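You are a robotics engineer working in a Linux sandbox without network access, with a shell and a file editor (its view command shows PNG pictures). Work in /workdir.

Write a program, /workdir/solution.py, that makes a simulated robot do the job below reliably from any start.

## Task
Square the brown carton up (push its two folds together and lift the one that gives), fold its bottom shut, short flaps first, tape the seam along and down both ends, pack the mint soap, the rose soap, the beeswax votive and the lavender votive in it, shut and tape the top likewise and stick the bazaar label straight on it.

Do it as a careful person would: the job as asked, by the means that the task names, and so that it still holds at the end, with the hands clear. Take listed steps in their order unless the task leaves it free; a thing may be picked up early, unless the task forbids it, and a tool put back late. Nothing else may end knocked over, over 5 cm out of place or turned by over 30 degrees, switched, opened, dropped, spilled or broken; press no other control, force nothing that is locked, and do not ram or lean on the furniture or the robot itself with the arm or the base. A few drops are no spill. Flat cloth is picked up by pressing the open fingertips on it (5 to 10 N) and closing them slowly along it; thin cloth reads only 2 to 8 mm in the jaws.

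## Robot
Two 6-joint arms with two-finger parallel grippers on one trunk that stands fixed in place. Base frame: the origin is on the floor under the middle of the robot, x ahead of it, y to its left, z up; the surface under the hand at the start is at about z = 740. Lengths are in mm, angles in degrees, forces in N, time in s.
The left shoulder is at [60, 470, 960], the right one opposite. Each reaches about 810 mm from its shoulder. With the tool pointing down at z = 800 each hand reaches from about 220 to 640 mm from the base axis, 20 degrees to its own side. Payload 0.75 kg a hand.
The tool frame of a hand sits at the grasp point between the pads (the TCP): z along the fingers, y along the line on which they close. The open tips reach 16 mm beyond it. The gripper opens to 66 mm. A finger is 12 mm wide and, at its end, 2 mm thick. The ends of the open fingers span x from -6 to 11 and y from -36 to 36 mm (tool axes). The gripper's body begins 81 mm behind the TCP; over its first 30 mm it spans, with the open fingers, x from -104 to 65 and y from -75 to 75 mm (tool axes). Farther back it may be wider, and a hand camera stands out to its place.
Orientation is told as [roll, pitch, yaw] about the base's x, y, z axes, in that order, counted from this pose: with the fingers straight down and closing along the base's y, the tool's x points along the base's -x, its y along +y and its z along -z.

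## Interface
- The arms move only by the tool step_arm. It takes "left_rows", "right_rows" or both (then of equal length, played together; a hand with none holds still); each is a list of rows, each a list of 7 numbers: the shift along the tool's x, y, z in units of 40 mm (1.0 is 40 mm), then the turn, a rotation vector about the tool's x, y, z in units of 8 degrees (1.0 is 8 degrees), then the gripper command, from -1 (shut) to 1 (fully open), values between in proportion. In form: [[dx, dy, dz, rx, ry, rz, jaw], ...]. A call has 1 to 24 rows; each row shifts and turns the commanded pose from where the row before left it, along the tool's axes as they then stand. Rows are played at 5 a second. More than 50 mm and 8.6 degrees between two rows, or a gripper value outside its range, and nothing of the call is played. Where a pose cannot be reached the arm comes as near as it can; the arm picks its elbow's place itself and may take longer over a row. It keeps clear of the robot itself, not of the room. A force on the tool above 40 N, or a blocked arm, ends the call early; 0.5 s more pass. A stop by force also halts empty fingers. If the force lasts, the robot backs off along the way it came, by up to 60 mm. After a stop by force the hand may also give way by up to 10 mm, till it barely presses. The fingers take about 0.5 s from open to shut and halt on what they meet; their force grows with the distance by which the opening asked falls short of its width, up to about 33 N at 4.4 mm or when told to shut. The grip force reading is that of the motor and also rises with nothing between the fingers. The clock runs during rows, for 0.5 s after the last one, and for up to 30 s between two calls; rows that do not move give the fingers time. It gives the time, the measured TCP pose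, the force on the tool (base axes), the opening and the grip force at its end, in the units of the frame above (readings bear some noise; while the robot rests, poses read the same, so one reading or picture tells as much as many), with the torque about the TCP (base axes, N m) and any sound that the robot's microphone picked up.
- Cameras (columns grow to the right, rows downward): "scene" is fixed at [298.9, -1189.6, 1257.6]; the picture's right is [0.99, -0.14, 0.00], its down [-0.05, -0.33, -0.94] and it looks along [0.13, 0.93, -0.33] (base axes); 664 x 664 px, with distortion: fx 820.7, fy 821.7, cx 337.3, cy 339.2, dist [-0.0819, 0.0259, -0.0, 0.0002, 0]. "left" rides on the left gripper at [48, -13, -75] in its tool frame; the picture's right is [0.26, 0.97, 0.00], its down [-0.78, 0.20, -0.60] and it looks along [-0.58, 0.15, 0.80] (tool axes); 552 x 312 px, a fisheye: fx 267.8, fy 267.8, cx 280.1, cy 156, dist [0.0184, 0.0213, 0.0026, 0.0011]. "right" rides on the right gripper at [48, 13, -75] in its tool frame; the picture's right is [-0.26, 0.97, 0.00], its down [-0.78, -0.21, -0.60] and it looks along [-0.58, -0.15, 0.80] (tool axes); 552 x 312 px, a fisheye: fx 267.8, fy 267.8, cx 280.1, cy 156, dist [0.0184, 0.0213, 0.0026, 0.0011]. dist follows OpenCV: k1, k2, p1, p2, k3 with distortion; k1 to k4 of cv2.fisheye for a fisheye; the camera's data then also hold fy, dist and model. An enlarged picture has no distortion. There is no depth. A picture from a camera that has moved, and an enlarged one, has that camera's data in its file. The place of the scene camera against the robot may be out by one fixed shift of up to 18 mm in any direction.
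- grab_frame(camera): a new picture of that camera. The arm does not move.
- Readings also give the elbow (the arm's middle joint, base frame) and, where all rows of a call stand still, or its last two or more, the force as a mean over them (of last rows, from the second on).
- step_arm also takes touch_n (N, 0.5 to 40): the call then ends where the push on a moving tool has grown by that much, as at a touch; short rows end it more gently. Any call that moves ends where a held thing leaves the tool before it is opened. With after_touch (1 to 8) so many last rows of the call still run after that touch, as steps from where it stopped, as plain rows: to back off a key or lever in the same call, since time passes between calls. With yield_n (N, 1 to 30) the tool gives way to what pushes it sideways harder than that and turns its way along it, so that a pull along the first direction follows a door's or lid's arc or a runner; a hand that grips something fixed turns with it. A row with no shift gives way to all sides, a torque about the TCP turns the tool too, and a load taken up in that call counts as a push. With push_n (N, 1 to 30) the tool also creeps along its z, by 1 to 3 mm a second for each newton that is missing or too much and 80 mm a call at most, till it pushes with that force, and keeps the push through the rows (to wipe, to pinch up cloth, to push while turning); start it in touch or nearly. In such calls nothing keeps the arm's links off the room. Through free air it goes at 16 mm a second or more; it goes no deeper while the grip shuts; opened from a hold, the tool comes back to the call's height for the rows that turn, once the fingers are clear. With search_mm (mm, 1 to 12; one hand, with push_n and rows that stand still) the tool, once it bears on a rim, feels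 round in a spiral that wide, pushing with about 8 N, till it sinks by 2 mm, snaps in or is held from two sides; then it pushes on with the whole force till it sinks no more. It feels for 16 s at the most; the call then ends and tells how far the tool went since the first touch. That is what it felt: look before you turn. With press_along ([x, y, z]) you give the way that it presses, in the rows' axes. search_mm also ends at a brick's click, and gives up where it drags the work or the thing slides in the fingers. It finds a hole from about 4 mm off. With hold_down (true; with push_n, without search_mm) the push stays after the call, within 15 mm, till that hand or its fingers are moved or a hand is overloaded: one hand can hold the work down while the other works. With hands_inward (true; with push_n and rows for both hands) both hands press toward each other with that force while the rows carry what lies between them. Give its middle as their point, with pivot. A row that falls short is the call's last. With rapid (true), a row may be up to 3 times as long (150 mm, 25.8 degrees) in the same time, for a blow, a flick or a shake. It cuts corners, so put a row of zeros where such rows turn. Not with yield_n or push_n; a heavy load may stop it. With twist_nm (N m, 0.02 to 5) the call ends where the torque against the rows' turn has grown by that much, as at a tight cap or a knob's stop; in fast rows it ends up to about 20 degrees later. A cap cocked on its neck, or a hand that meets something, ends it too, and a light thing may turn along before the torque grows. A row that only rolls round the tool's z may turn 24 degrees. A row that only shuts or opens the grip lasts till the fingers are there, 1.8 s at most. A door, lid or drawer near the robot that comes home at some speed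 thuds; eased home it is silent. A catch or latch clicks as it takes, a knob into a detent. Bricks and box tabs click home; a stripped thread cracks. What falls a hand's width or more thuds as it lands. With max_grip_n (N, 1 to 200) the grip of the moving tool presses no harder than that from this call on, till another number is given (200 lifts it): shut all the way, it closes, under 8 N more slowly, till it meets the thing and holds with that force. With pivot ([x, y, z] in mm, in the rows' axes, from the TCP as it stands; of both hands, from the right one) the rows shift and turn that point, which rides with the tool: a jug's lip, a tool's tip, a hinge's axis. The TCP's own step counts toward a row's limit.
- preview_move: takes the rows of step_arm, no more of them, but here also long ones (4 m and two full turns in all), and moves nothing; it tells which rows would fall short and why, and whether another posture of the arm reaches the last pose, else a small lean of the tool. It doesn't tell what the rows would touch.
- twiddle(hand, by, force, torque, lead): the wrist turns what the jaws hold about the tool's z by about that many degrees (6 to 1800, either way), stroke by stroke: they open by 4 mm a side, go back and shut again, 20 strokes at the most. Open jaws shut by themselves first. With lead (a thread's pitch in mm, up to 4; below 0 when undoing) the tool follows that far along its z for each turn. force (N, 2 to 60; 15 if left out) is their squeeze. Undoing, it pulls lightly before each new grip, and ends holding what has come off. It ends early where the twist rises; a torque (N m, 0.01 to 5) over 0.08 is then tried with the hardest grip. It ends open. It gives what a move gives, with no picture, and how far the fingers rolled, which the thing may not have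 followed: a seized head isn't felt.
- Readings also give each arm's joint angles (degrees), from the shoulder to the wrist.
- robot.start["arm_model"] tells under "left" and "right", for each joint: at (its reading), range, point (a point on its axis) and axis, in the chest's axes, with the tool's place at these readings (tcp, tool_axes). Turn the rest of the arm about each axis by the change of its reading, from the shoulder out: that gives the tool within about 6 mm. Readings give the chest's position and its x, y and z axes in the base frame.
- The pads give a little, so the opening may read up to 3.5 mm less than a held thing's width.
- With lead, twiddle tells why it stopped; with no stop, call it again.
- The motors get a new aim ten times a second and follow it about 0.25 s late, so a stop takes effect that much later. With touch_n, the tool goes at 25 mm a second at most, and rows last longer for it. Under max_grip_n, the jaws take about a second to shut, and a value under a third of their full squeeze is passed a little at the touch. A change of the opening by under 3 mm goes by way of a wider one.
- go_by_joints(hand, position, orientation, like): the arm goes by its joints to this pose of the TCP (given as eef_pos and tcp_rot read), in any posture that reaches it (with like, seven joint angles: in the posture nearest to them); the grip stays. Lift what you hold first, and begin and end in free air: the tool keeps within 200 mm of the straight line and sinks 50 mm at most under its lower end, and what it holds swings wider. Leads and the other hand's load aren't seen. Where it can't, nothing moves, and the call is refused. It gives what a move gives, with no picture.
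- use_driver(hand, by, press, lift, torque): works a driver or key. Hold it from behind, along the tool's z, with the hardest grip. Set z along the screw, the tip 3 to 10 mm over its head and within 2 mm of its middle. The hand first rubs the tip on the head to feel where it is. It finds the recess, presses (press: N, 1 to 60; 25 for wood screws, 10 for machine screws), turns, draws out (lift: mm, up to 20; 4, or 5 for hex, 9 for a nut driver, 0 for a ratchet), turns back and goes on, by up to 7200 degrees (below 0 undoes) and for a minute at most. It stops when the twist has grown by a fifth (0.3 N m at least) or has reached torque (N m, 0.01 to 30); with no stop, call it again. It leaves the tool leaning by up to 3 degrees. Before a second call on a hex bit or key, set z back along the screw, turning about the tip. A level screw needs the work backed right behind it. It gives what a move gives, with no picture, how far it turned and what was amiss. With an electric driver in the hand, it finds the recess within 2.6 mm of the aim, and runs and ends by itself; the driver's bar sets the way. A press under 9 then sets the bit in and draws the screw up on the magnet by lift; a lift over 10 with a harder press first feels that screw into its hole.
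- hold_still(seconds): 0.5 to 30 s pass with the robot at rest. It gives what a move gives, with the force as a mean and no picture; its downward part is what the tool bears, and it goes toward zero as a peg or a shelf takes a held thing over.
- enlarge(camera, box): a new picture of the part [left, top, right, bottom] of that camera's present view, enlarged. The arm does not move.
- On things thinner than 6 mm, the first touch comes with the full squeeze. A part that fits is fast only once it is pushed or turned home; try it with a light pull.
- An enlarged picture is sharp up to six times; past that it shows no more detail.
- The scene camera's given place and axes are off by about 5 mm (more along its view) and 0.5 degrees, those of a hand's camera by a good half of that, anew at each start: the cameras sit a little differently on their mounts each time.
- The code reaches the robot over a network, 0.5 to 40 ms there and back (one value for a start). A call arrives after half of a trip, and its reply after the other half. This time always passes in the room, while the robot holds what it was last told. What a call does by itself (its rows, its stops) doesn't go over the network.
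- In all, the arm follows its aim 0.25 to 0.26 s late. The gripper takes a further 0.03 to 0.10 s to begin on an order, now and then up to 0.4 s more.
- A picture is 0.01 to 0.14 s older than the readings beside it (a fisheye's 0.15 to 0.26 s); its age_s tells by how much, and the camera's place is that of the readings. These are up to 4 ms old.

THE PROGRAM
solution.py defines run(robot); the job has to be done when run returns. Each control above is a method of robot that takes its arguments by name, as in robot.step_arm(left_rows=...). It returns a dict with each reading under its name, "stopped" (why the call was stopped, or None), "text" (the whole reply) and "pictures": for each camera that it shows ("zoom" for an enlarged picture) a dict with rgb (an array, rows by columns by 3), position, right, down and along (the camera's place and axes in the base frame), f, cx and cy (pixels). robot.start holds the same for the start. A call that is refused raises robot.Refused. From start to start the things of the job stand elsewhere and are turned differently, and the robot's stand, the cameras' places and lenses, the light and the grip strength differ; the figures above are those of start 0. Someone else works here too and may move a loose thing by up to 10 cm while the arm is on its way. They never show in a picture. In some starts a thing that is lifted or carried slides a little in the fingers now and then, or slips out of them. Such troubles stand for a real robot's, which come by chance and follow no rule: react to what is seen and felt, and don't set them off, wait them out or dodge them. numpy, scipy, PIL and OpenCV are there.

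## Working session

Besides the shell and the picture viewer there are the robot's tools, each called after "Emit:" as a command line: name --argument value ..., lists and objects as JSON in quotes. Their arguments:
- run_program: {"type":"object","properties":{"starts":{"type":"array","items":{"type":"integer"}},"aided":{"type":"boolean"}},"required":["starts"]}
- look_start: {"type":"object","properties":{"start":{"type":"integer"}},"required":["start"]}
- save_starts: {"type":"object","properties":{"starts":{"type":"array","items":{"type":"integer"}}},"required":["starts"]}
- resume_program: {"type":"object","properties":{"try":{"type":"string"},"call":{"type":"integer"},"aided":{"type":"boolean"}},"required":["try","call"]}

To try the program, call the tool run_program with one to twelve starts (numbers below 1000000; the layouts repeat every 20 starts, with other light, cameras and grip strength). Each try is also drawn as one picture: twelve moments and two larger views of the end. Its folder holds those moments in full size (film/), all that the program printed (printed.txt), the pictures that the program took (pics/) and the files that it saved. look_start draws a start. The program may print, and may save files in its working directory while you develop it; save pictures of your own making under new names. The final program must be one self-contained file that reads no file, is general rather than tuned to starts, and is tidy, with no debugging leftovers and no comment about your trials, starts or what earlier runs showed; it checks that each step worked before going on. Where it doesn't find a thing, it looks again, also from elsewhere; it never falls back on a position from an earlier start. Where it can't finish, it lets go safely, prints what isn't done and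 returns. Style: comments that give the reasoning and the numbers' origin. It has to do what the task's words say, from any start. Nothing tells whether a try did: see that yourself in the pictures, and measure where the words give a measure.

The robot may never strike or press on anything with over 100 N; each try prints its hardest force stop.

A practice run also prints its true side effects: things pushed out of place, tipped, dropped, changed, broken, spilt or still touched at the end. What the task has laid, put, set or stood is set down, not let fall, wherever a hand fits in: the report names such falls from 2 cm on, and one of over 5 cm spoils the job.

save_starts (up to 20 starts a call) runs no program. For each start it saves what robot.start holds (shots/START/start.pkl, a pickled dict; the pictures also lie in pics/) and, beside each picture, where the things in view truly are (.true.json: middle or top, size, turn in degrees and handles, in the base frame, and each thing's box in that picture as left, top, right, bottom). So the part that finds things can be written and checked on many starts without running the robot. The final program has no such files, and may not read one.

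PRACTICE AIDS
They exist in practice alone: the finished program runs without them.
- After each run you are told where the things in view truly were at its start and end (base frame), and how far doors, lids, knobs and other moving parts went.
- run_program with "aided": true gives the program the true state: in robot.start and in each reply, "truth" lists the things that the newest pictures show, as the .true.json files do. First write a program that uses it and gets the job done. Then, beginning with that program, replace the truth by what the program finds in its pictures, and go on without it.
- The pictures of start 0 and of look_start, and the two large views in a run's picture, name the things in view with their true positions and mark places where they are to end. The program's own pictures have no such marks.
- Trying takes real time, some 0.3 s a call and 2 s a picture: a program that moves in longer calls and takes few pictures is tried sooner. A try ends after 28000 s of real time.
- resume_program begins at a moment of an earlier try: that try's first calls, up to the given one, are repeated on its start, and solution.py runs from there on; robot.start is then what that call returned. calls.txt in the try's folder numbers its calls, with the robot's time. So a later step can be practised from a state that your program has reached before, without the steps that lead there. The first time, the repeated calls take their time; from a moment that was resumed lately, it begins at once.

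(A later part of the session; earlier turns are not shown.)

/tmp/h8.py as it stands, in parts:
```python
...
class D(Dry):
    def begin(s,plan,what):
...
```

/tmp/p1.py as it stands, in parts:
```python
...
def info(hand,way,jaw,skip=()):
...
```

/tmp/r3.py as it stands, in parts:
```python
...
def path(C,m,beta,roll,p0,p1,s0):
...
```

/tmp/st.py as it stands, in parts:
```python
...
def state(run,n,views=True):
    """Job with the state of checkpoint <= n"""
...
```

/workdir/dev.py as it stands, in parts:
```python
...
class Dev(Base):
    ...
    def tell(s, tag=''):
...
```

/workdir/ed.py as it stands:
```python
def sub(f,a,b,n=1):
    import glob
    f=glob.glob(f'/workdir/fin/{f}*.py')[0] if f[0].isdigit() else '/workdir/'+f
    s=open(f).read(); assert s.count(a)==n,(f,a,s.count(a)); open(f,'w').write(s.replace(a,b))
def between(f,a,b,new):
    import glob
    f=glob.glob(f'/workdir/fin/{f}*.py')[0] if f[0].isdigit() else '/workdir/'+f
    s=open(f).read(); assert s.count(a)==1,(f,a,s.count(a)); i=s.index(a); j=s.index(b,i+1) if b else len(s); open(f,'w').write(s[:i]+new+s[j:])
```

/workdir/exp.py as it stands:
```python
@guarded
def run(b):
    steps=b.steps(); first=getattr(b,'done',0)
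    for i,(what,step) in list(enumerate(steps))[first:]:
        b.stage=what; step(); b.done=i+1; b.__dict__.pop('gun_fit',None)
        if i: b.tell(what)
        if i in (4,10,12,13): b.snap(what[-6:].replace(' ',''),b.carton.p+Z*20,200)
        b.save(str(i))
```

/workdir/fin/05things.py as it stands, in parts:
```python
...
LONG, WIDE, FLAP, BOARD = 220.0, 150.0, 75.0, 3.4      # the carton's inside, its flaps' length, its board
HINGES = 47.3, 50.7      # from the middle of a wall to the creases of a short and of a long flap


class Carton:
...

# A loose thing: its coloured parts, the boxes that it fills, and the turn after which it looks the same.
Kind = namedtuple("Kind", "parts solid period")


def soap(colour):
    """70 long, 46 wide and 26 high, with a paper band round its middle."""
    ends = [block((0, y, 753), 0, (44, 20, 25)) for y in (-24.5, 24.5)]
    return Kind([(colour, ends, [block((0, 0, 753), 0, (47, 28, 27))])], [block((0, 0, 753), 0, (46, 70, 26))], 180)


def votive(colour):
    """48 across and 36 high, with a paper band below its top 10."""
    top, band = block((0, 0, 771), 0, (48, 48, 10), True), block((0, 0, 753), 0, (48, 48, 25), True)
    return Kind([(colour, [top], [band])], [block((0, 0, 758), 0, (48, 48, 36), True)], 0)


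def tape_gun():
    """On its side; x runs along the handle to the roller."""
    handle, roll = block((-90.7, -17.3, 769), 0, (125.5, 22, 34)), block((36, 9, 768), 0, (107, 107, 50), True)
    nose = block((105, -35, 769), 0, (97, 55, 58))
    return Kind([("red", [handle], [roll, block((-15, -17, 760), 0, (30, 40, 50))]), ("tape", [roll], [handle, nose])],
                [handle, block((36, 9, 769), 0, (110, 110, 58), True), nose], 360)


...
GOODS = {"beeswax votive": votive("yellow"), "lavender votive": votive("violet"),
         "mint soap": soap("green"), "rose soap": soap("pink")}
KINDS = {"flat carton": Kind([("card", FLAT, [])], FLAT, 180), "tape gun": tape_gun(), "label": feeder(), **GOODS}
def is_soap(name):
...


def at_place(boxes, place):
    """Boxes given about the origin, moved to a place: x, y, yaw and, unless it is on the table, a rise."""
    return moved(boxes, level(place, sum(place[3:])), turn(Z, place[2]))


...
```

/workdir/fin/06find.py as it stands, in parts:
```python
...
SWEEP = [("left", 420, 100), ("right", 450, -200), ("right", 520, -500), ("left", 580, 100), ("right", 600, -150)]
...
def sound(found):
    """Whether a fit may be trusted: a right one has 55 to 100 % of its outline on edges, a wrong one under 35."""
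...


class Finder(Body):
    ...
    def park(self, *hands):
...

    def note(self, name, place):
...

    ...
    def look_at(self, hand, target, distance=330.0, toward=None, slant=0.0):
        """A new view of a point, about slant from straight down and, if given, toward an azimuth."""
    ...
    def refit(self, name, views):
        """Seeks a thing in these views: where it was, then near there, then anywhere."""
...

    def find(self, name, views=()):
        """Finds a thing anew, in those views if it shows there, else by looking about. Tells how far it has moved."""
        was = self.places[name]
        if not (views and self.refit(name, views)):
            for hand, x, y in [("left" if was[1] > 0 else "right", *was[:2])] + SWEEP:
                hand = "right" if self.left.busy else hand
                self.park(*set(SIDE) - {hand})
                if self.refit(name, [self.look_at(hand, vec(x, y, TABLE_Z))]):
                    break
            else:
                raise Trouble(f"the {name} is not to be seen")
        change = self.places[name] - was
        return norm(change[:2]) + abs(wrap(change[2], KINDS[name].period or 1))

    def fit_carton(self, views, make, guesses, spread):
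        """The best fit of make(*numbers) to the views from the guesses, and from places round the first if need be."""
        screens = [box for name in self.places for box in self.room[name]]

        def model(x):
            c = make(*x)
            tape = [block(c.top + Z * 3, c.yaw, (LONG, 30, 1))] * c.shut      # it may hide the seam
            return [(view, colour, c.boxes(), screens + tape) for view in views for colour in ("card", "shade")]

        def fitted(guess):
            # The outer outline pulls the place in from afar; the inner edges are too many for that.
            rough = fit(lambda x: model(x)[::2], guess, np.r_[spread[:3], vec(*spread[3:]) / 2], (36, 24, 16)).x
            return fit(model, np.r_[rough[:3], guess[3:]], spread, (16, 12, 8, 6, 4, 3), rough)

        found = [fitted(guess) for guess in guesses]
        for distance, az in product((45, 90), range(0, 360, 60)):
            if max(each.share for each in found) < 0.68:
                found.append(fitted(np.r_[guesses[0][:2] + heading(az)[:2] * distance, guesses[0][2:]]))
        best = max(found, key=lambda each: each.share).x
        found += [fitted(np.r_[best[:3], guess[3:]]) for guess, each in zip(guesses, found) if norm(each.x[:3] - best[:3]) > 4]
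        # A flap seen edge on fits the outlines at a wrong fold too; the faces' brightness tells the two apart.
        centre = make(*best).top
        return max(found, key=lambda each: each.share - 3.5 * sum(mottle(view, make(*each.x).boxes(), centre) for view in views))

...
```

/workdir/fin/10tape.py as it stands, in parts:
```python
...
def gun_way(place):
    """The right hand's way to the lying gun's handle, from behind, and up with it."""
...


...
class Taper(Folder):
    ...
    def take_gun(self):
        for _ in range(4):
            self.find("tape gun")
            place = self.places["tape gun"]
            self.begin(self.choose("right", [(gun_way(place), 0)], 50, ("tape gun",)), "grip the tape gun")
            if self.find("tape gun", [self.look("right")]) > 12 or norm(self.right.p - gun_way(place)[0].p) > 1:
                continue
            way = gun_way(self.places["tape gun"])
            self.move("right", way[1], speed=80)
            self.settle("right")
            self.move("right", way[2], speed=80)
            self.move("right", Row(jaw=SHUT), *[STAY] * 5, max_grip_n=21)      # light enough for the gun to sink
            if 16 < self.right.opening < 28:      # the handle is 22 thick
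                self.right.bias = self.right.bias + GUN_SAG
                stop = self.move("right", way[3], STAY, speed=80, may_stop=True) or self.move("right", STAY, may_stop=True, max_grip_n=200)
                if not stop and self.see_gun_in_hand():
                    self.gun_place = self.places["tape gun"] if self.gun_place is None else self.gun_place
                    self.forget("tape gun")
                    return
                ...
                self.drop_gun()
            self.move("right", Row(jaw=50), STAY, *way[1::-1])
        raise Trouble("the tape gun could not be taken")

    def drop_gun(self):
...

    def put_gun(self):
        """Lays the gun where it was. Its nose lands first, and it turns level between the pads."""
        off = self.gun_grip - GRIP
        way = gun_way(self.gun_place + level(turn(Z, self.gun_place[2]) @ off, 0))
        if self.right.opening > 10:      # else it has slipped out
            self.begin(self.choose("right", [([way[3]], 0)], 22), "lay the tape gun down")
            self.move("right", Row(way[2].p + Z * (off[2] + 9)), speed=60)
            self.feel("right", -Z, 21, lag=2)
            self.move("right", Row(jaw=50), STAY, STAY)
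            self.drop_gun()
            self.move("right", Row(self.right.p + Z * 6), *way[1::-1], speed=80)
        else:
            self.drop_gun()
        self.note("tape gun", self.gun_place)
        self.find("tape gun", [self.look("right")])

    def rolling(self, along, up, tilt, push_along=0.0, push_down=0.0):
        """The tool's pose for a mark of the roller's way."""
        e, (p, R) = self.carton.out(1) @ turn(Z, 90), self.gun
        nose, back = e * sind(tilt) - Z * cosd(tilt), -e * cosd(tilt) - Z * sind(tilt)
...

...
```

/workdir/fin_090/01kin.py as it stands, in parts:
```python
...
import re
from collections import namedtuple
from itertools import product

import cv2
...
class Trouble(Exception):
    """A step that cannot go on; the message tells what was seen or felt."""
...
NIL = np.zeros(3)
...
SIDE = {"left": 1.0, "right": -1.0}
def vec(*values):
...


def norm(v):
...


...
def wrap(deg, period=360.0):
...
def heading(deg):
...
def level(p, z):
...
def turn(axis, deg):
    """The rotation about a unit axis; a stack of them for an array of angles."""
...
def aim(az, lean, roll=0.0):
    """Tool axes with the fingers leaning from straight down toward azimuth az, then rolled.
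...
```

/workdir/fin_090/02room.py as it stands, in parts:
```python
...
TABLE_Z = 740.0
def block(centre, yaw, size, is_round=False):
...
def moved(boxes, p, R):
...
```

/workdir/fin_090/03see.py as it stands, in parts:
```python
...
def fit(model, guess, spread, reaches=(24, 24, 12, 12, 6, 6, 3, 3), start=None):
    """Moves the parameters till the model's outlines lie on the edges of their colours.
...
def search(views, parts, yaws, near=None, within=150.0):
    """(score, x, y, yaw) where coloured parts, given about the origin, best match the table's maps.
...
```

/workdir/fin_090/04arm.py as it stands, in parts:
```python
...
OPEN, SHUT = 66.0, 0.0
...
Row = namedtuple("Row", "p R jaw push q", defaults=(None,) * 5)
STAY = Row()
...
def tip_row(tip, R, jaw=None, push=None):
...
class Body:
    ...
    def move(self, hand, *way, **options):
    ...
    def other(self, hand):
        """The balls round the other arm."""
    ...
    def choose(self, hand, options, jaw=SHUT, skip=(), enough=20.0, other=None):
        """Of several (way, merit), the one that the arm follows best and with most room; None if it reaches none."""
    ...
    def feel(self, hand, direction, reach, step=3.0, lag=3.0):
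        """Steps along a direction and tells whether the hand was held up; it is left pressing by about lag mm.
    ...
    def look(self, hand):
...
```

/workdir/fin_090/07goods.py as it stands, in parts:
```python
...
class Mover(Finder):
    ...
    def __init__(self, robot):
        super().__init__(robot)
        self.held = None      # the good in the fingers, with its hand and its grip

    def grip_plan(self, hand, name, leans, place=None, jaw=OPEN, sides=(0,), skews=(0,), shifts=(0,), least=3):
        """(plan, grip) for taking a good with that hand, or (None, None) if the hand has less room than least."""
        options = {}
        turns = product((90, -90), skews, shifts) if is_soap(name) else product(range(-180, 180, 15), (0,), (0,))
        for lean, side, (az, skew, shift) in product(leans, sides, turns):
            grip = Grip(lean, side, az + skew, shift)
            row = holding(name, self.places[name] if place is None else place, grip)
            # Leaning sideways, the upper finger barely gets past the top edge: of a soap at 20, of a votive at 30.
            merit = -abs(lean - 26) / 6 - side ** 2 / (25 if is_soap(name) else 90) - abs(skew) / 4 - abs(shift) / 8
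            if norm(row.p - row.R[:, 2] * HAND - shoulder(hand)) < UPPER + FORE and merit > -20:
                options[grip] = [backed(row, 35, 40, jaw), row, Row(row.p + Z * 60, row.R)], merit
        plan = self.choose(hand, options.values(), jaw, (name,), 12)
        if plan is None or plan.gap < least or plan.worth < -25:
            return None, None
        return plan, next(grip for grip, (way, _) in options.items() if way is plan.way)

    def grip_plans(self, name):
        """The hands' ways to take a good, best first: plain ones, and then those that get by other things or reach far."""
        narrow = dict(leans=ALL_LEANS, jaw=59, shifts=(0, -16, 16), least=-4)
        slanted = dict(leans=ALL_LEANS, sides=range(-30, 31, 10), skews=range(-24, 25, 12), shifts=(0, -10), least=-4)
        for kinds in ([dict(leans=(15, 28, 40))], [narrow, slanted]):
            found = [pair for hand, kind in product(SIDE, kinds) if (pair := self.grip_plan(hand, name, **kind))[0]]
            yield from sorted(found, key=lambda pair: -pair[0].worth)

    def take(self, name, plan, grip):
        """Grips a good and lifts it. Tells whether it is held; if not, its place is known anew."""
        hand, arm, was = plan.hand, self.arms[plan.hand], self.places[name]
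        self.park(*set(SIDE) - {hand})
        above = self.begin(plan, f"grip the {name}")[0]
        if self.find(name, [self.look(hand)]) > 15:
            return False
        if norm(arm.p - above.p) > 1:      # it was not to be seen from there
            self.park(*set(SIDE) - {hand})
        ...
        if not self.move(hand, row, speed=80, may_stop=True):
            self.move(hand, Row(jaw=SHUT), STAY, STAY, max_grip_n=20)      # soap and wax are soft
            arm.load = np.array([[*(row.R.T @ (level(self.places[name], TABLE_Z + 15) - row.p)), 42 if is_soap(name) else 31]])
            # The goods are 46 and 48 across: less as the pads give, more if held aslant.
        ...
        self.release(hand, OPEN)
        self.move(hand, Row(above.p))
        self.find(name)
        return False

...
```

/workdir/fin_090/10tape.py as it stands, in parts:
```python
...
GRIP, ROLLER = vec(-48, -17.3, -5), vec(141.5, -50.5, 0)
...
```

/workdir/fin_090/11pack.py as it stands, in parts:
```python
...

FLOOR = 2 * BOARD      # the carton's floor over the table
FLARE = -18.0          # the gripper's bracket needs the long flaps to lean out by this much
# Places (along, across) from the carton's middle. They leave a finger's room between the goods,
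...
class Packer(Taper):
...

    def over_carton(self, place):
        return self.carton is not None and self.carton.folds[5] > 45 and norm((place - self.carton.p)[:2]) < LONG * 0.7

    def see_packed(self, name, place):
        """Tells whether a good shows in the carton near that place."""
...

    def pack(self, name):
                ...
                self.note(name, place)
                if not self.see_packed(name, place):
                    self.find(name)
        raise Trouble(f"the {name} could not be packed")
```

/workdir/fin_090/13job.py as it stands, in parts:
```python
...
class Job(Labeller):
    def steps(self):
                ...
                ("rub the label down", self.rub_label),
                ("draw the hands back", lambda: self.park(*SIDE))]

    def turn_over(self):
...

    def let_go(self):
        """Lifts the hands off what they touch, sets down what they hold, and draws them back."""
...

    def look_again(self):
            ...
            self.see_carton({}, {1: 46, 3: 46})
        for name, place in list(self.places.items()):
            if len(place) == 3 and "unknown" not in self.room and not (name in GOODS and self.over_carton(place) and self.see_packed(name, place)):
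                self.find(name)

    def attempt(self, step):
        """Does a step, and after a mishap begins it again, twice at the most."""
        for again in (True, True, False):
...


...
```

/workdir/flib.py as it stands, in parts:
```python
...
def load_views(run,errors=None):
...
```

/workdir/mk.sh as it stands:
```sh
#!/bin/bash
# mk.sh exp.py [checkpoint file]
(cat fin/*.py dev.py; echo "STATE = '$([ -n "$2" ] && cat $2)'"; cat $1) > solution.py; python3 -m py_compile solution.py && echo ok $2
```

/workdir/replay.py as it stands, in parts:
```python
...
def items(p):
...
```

```bash
cd /workdir && cat > /tmp/e1.py <<'EOF'
from ed import *
sub('05','''# A loose thing: its coloured parts, the boxes that it fills, and the turn after which it looks the same.
Kind = namedtuple("Kind", "parts solid period")
''','''# A loose thing: its coloured parts, the boxes that it fills, the turn after which it looks the same,
# and the azimuths of the sides on which it can stand if it falls.
Kind = namedtuple("Kind", "parts solid period sides", defaults=((),))
''')
sub('05','[block((0, 0, 753), 0, (46, 70, 26))], 180)','[block((0, 0, 753), 0, (46, 70, 26))], 180, (0, 90))')
sub('05','[block((0, 0, 758), 0, (48, 48, 36), True)], 0)','[block((0, 0, 758), 0, (48, 48, 36), True)], 0, (0,))')
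sub('05','[handle, block((36, 9, 769), 0, (110, 110, 58), True), nose], 360)','[block((36, 9, 769), 0, (110, 110, 58), True), handle, nose], 360, (110, -97))')
sub('05','''def at_place(boxes, place):''','''def half_height(box):
    return box.half[0] if box.round and abs(box.R[2, 2]) < 0.5 else np.abs(box.R[2]) @ box.half


def on_edge(kind, side):
    """A kind as it stands on that side, with its top facing along x."""
    R = turn(Y, 90) @ turn(Z, -side)
    solid = moved(kind.solid, NIL, R)
    p = vec(-solid[0].p[0], 0, TABLE_Z - min(box.p[2] - half_height(box) for box in solid))
    return Kind([(colour, moved(boxes, p, R), moved(screens, p, R)) for colour, boxes, screens in kind.parts], moved(solid, p, np.eye(3)), 360)


def at_place(boxes, place):''')
sub('05','''HINGES = 47.3, 50.7      # from the middle of a wall to the creases of a short and of a long flap
''','''HINGES = 47.3, 50.7      # from the middle of a wall to the creases of a short and of a long flap
FLOOR = 2 * BOARD      # the upright carton's floor over the table
''')
sub('11','''FLOOR = 2 * BOARD      # the carton's floor over the table
''','')
between('06','    def find(self, name, views=()):','    def fit_carton','''    def sweep(self, name):
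        """One view after another in which a thing may show, beginning with where it was."""
        was = self.places[name]
        for hand, x, y in [("left" if was[1] > 0 else "right", *was[:2])] + SWEEP:
            hand = "right" if self.left.busy else hand
            self.park(*set(SIDE) - {hand})
            yield self.look_at(hand, vec(x, y, TABLE_Z))

    def find(self, name, views=()):
        """Finds a thing anew, in those views if it shows there, else by looking about. Tells how far it has moved."""
        was = self.places[name]
        if not (views and self.refit(name, views) or any(self.refit(name, [view]) for view in self.sweep(name))):
            raise Trouble(f"the {name} is not to be seen")
        change = self.places[name] - was
        return norm(change[:2]) + abs(wrap(change[2], KINDS[name].period or 1))

    def fit_kind(self, name, kind, views, near):
        """The fit of a thing near a point, if it lies as that kind does."""
        others = [box for other, boxes in self.room.items() if other.startswith("carton") or other in self.places.keys() - {name} for box in boxes]
        return fit(lambda x: [(view, colour, at_place(boxes, x), at_place(screens, x) + others) for view in views for colour, boxes, screens in kind.parts],
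                   search(views, kind.parts, range(0, 360, 10), near)[1:], (20, 20, 15), (16, 10, 6, 4, 3))

    def see_fallen(self, name):
        """(kind, place) of a thing that may have landed on its edge, which only views from several sides tell."""
        kinds = [KINDS[name], *(on_edge(KINDS[name], side) for side in KINDS[name].sides)]
        for view in self.sweep(name):
            score, *near, _ = max(search([view], kind.parts, range(0, 360, 20)) for kind in kinds)
            if score > 0.2:
                views = [view] + [self.look_at(view.hand, level(near, TABLE_Z), 300, az, 30) for az in (0, -90 * SIDE[view.hand])]
                kind, found = max(((kind, self.fit_kind(name, kind, views, near)) for kind in kinds), key=lambda pair: pair[1].share)
                if sound(found):
                    return kind, found.x
        raise Trouble(f"the {name} is not to be seen")

''')
sub('07','''        self.held = None      # the good in the fingers, with its hand and its grip
''','''        self.held = None      # the good in the fingers, with its hand and its grip
        self.last_gripped = None

    def push_over(self, name, kind, place):
        """A fingertip pushes a thing that stands on its edge till it falls back on its base."""
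        box, plans = at_place(kind.solid, place)[0], []
        self.room[name] = at_place(kind.solid, place)
        for hand in (hand for hand, arm in self.arms.items() if not arm.busy):
            options = []
            for sense, az, lean in product((1, -1)[:1 + is_soap(name)], range(0, 360, 30), (10, 30, 50)):
                top, out = box.p + Z * (half_height(box) - 9), heading(place[2]) * sense
                R = aim(az, lean)
                if R[:, 2] @ out < 0.1:      # else the finger's flank would meet the top
                    marks = (20, 50), (20, 0), (-2 * box.half[2] - 8, 0), (-2 * box.half[2], 60)
                    options.append(([tip_row(top + out * (box.half[2] + far) + Z * up, R, SHUT) for far, up in marks], -10 * R[:, 2] @ out))
            plans.append(self.choose(hand, options, SHUT, (name,)))
        plan = max((plan for plan in plans if plan and plan.gap > 0), key=lambda plan: plan.worth, default=None)
        self.park(*SIDE)
        way = self.begin(plan, f"push the {name} over")
        self.move(plan.hand, *way[1:], speed=40)

    def recover(self, name):
        """Finds a thing that may have slipped from the fingers, and makes it lie as it did."""
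        for _ in range(4):
            kind, place = self.see_fallen(name)
            c = self.carton
            if name in GOODS and c and c.stands and np.all(np.abs((level(place, 0) - c.p) @ c.R)[:2] < (LONG / 2, WIDE / 2)):
                return self.note(name, np.r_[place, FLOOR])
            self.note(name, place)
            if kind is KINDS[name]:
                return None
            self.push_over(name, kind, place)
        raise Trouble(f"the {name} stays on its edge")
''')
sub('07','''            self.move(hand, Row(jaw=SHUT), STAY, STAY, max_grip_n=20)      # soap and wax are soft
''','''            self.last_gripped = name
            self.move(hand, Row(jaw=SHUT), STAY, STAY, max_grip_n=20)      # soap and wax are soft
''')
sub('07','''        self.move(hand, Row(above.p))
        self.find(name)
''','''        self.move(hand, Row(above.p))
        self.recover(name)
''')
sub('10','''            self.move("right", Row(jaw=50), STAY, *way[1::-1])
        raise''','''            self.move("right", Row(jaw=50), STAY, *way[1::-1])
            self.recover("tape gun")
        raise''')
sub('10','''            self.move("right", way[2], speed=80)
            self.move("right", Row(jaw=SHUT)''','''            self.move("right", way[2], speed=80)
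            self.last_gripped = "tape gun"
            self.move("right", Row(jaw=SHUT)''')
between('10','    def put_gun(self):','    def rolling','''    def put_gun(self):
        """Lays the gun where it was; one that has slipped out is noted as being below the hand."""
        if self.right.opening < 10:
            self.drop_gun()
            self.note("tape gun", level(self.right.at, self.gun_place[2]))
            return
        off = self.gun_grip - GRIP
        way = gun_way(self.gun_place + level(turn(Z, self.gun_place[2]) @ off, 0))
        self.begin(self.choose("right", [([way[3]], 0)], 22), "lay the tape gun down")
        # Its nose lands first, and it turns level between the pads.
        self.move("right", Row(way[2].p + Z * (off[2] + 9)), speed=60)
        self.feel("right", -Z, 21, lag=2)
        self.move("right", Row(jaw=50), STAY, STAY)
        self.drop_gun()
        self.note("tape gun", self.gun_place)
        self.move("right", Row(self.right.p + Z * 6), *way[1::-1], speed=80)
        self.find("tape gun", [self.look("right")])

''')
between('11','    def over_carton','    def see_packed','')
sub('11','''                if not self.see_packed(name, place):
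                    self.find(name)''','''                if not self.see_packed(name, place):
                    self.recover(name)''')
between('13','        for name, place in list(self.places.items()):','    def attempt','''        for name, place in list(self.places.items()):
            if len(place) == 3 and "unknown" not in self.room:
                with suppress(Trouble):      # a thing that is missing matters only to the steps that need it
                    (self.recover if name == self.last_gripped else self.find)(name)

''')
sub('13','''                ("draw the hands back", lambda: self.park(*SIDE))]
''','''                ("tidy up", self.tidy)]
''')
sub('13','''    def let_go(self):''','''    def tidy(self):
        """Draws the hands back, after putting the gun back if it has slipped from the fingers."""
        off = self.places["tape gun"] - self.gun_place
        if norm(off[:2]) > 35 or abs(wrap(off[2])) > 20:
            self.take_gun()
            self.put_gun()
        self.park(*SIDE)

    def let_go(self):''')
sub('01','from collections import namedtuple\n','from collections import namedtuple\nfrom contextlib import suppress\n')
EOF
PYTHONPATH=. python3 /tmp/e1.py; cat > /tmp/h9.py <<'EOF'
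import sys; sys.path.insert(0,'/tmp'); from st import *
for run,name,tn,lo,hi in (('090_start57','rose soap','rose soap',552,644),('088_start3','tape gun','red tape gun',960,984),('090_start57','beeswax votive','beeswax votive',552,644),('090_start57','lavender votive','lavender votive',552,644),('090_start57','tape gun','red tape gun',552,644),('090_start53','rose soap','rose soap',10,45),('090_start53','mint soap','mint soap',10,45)):
    V=[v for v in load_views(run) if lo<=v.info['n']<=hi]; b=state(run,max(lo,60)); print('==',run,name)
    kinds=[KINDS[name],*(on_edge(KINDS[name],s) for s in KINDS[name].sides)]; good=[]
    for v in V:
        t=v.info['truth'][tn]; r=[search([v],k.parts,range(0,360,20)) for k in kinds]; s=max(r)
        d=norm(vec(*s[1:3])-t['centre'][:2]); print(f"{v.info['n']}:{s[0]:.2f}/{d:.0f}",end=' ')
        if s[0]>.2 and d<60: good.append((v,t))
    print()
    for i in range(0,min(len(good),9),2):
        vs=[v for v,_ in good[i:i+3]]; t=good[i][1]
        F=[b.fit_kind(name,k,vs,t['centre'][:2]) for k in kinds]
        print('  ',[v.info['n'] for v in vs],t['centre'],t['yaw'],t['tilt'],' | '.join(f'{f.x.round()} {f.share:.2f} {f.count}' for f in F))
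EOF
python3 /tmp/h9.py 2>&1 | cut -c1-260
```

```text
== 090_start57 rose soap
555:0.56/2 558:0.72/54 562:0.84/4 564:0.70/6 566:0.80/3 569:0.17/647 572:0.75/7 574:0.84/3 577:-0.00/422 579:0.13/663 582:0.53/29 585:0.78/3 588:0.78/5 590:0.78/5 593:0.81/2 595:0.85/3 597:0.70/18 600:-0.00/422 602:0.11/663 605:0.64/28 608:0.14/647 611:0.71/2 
   [555, 558, 562] [461.0, 198.0, 763.0] 0.0 90 [466. 196. 177.] 0.36 29 | [463. 197. 179.] 0.86 70 | [471. 190. 178.] 0.32 18
   [562, 564, 566] [461.0, 198.0, 763.0] 0.0 90 [469. 197. 186.] 0.29 30 | [463. 196. 358.] 0.87 96 | [471. 179. 282.] 0.16 10
   [566, 572, 574] [461.0, 198.0, 763.0] 0.0 90 [473. 195. 178.] 0.39 46 | [463. 195. 358.] 0.85 106 | [442. 172. 266.] 0.18 13
   [574, 582, 585] [461.0, 198.0, 763.0] 0.0 90 [468. 214. 358.] 0.22 25 | [463. 196. 178.] 0.79 86 | [459. 155. 177.] 0.16 15
   [585, 588, 590] [461.0, 198.0, 763.0] 0.0 90 [480. 182. 280.] 0.14 22 | [462. 197. 179.] 0.85 117 | [460. 157. 174.] 0.09 11
== 088_start3 tape gun
962:0.07/235 966:0.29/96 970:0.21/353 973:0.34/145 975:0.58/10 978:0.22/385 981:0.18/198 
   [975] [520.0, -387.0, 789.0] 62.0 90 [ 525. -388.   51.] 0.20 17 | [ 516. -391.  152.] 0.93 76 | [ 515. -395.  332.] 0.70 62
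== 090_start57 beeswax votive
555:0.12/307 558:0.75/3 562:0.79/6 564:0.77/2 566:0.71/3 569:0.15/597 572:0.71/3 574:0.68/9 577:0.15/354 579:0.17/594 582:0.71/11 585:0.91/3 588:0.77/16 590:0.64/33 593:0.71/9 595:0.85/2 597:0.64/3 600:0.14/340 602:0.16/637 605:0.49/11 608:0.11/337 611:0.11/33
   [558, 562, 564] [374.0, 188.0, 758.0] 62.0 0 [375. 187. 269.] 1.00 62 | [367. 186.   5.] 0.43 21
   [564, 566, 572] [374.0, 188.0, 758.0] 62.0 0 [375. 187. 269.] 1.00 108 | [377. 179.  96.] 0.36 29
   [572, 574, 582] [374.0, 188.0, 758.0] 62.0 0 [375. 187. 272.] 1.00 65 | [377. 175.  96.] 0.47 17
   [582, 585, 588] [374.0, 188.0, 758.0] 62.0 0 [375. 188. 271.] 0.95 80 | [377. 176.  96.] 0.34 10
   [588, 590, 593] [374.0, 188.0, 758.0] 62.0 0 [375. 188. 274.] 0.86 71 | [381. 189. 100.] 0.17 8
== 090_start57 lavender votive
555:0.97/4 558:0.73/17 562:0.74/28 564:0.99/1 566:0.99/1 569:-0.00/538 572:0.99/1 574:0.98/1 577:-0.00/336 579:-0.00/606 582:0.98/4 585:-0.00/96 588:0.73/18 590:0.94/1 593:0.85/29 595:0.94/1 597:0.99/1 600:-0.00/336 602:-0.00/606 605:0.97/4 608:-0.00/334 611:0
   [555, 558, 562] [401.0, 116.0, 758.0] -87.0 0 [402. 115. 271.] 1.00 38 | [401. 109.  79.] 0.43 15
   [562, 564, 566] [401.0, 116.0, 758.0] -87.0 0 [401. 115. 271.] 1.00 84 | [403. 103.  96.] 0.27 23
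   [566, 572, 574] [401.0, 116.0, 758.0] -87.0 0 [402. 114. 269.] 1.00 108 | [412. 113. 176.] 0.27 29
   [574, 582, 588] [401.0, 116.0, 758.0] -87.0 0 [401. 115. 268.] 1.00 107 | [400.  94.  87.] 0.19 18
   [588, 590, 593] [401.0, 116.0, 758.0] -87.0 0 [401. 115. 269.] 1.00 88 | [398. 105.  86.] 0.28 22
== 090_start57 tape gun
555:0.16/419 558:0.35/72 562:0.12/547 564:0.20/550 566:0.21/413 569:0.44/78 572:0.20/421 574:0.21/409 577:0.22/330 579:0.48/4 582:0.19/433 585:-0.01/746 588:0.04/796 590:0.07/501 593:0.11/571 595:0.18/243 597:0.21/156 600:0.22/330 602:0.49/4 605:0.19/431 608:0
   [579, 602, 635] [569.0, -411.0, 769.0] 16.0 0 [ 572. -412.   17.] 0.88 235 | [ 518. -450.  314.] 0.12 23 | [ 513. -445.  130.] 0.07 24
   [635] [569.0, -411.0, 769.0] 16.0 0 [ 572. -412.   17.] 0.91 81 | [ 518. -449.  314.] 0.12 8 | [ 513. -444.  130.] 0.07 8
== 090_start53 rose soap
11:0.03/544 14:0.68/42 16:0.09/726 19:0.31/51 22:0.68/63 25:0.16/773 28:0.37/157 31:0.17/683 33:0.71/92 35:0.68/116 38:0.68/73 41:0.04/761 
   [14, 19] [516.0, 263.0, 753.0] -86.0 0 [517. 239. 269.] 0.58 18 | [488. 227. 269.] 0.27 7 | [475. 234. 179.] 0.30 10
== 090_start53 mint soap
11:-0.00/226 14:-0.00/176 16:-0.00/466 19:-0.00/155 22:0.78/71 25:-0.00/688 28:0.56/138 31:0.42/219 33:0.87/112 35:0.81/113 38:0.22/89 41:-0.00/434 
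```

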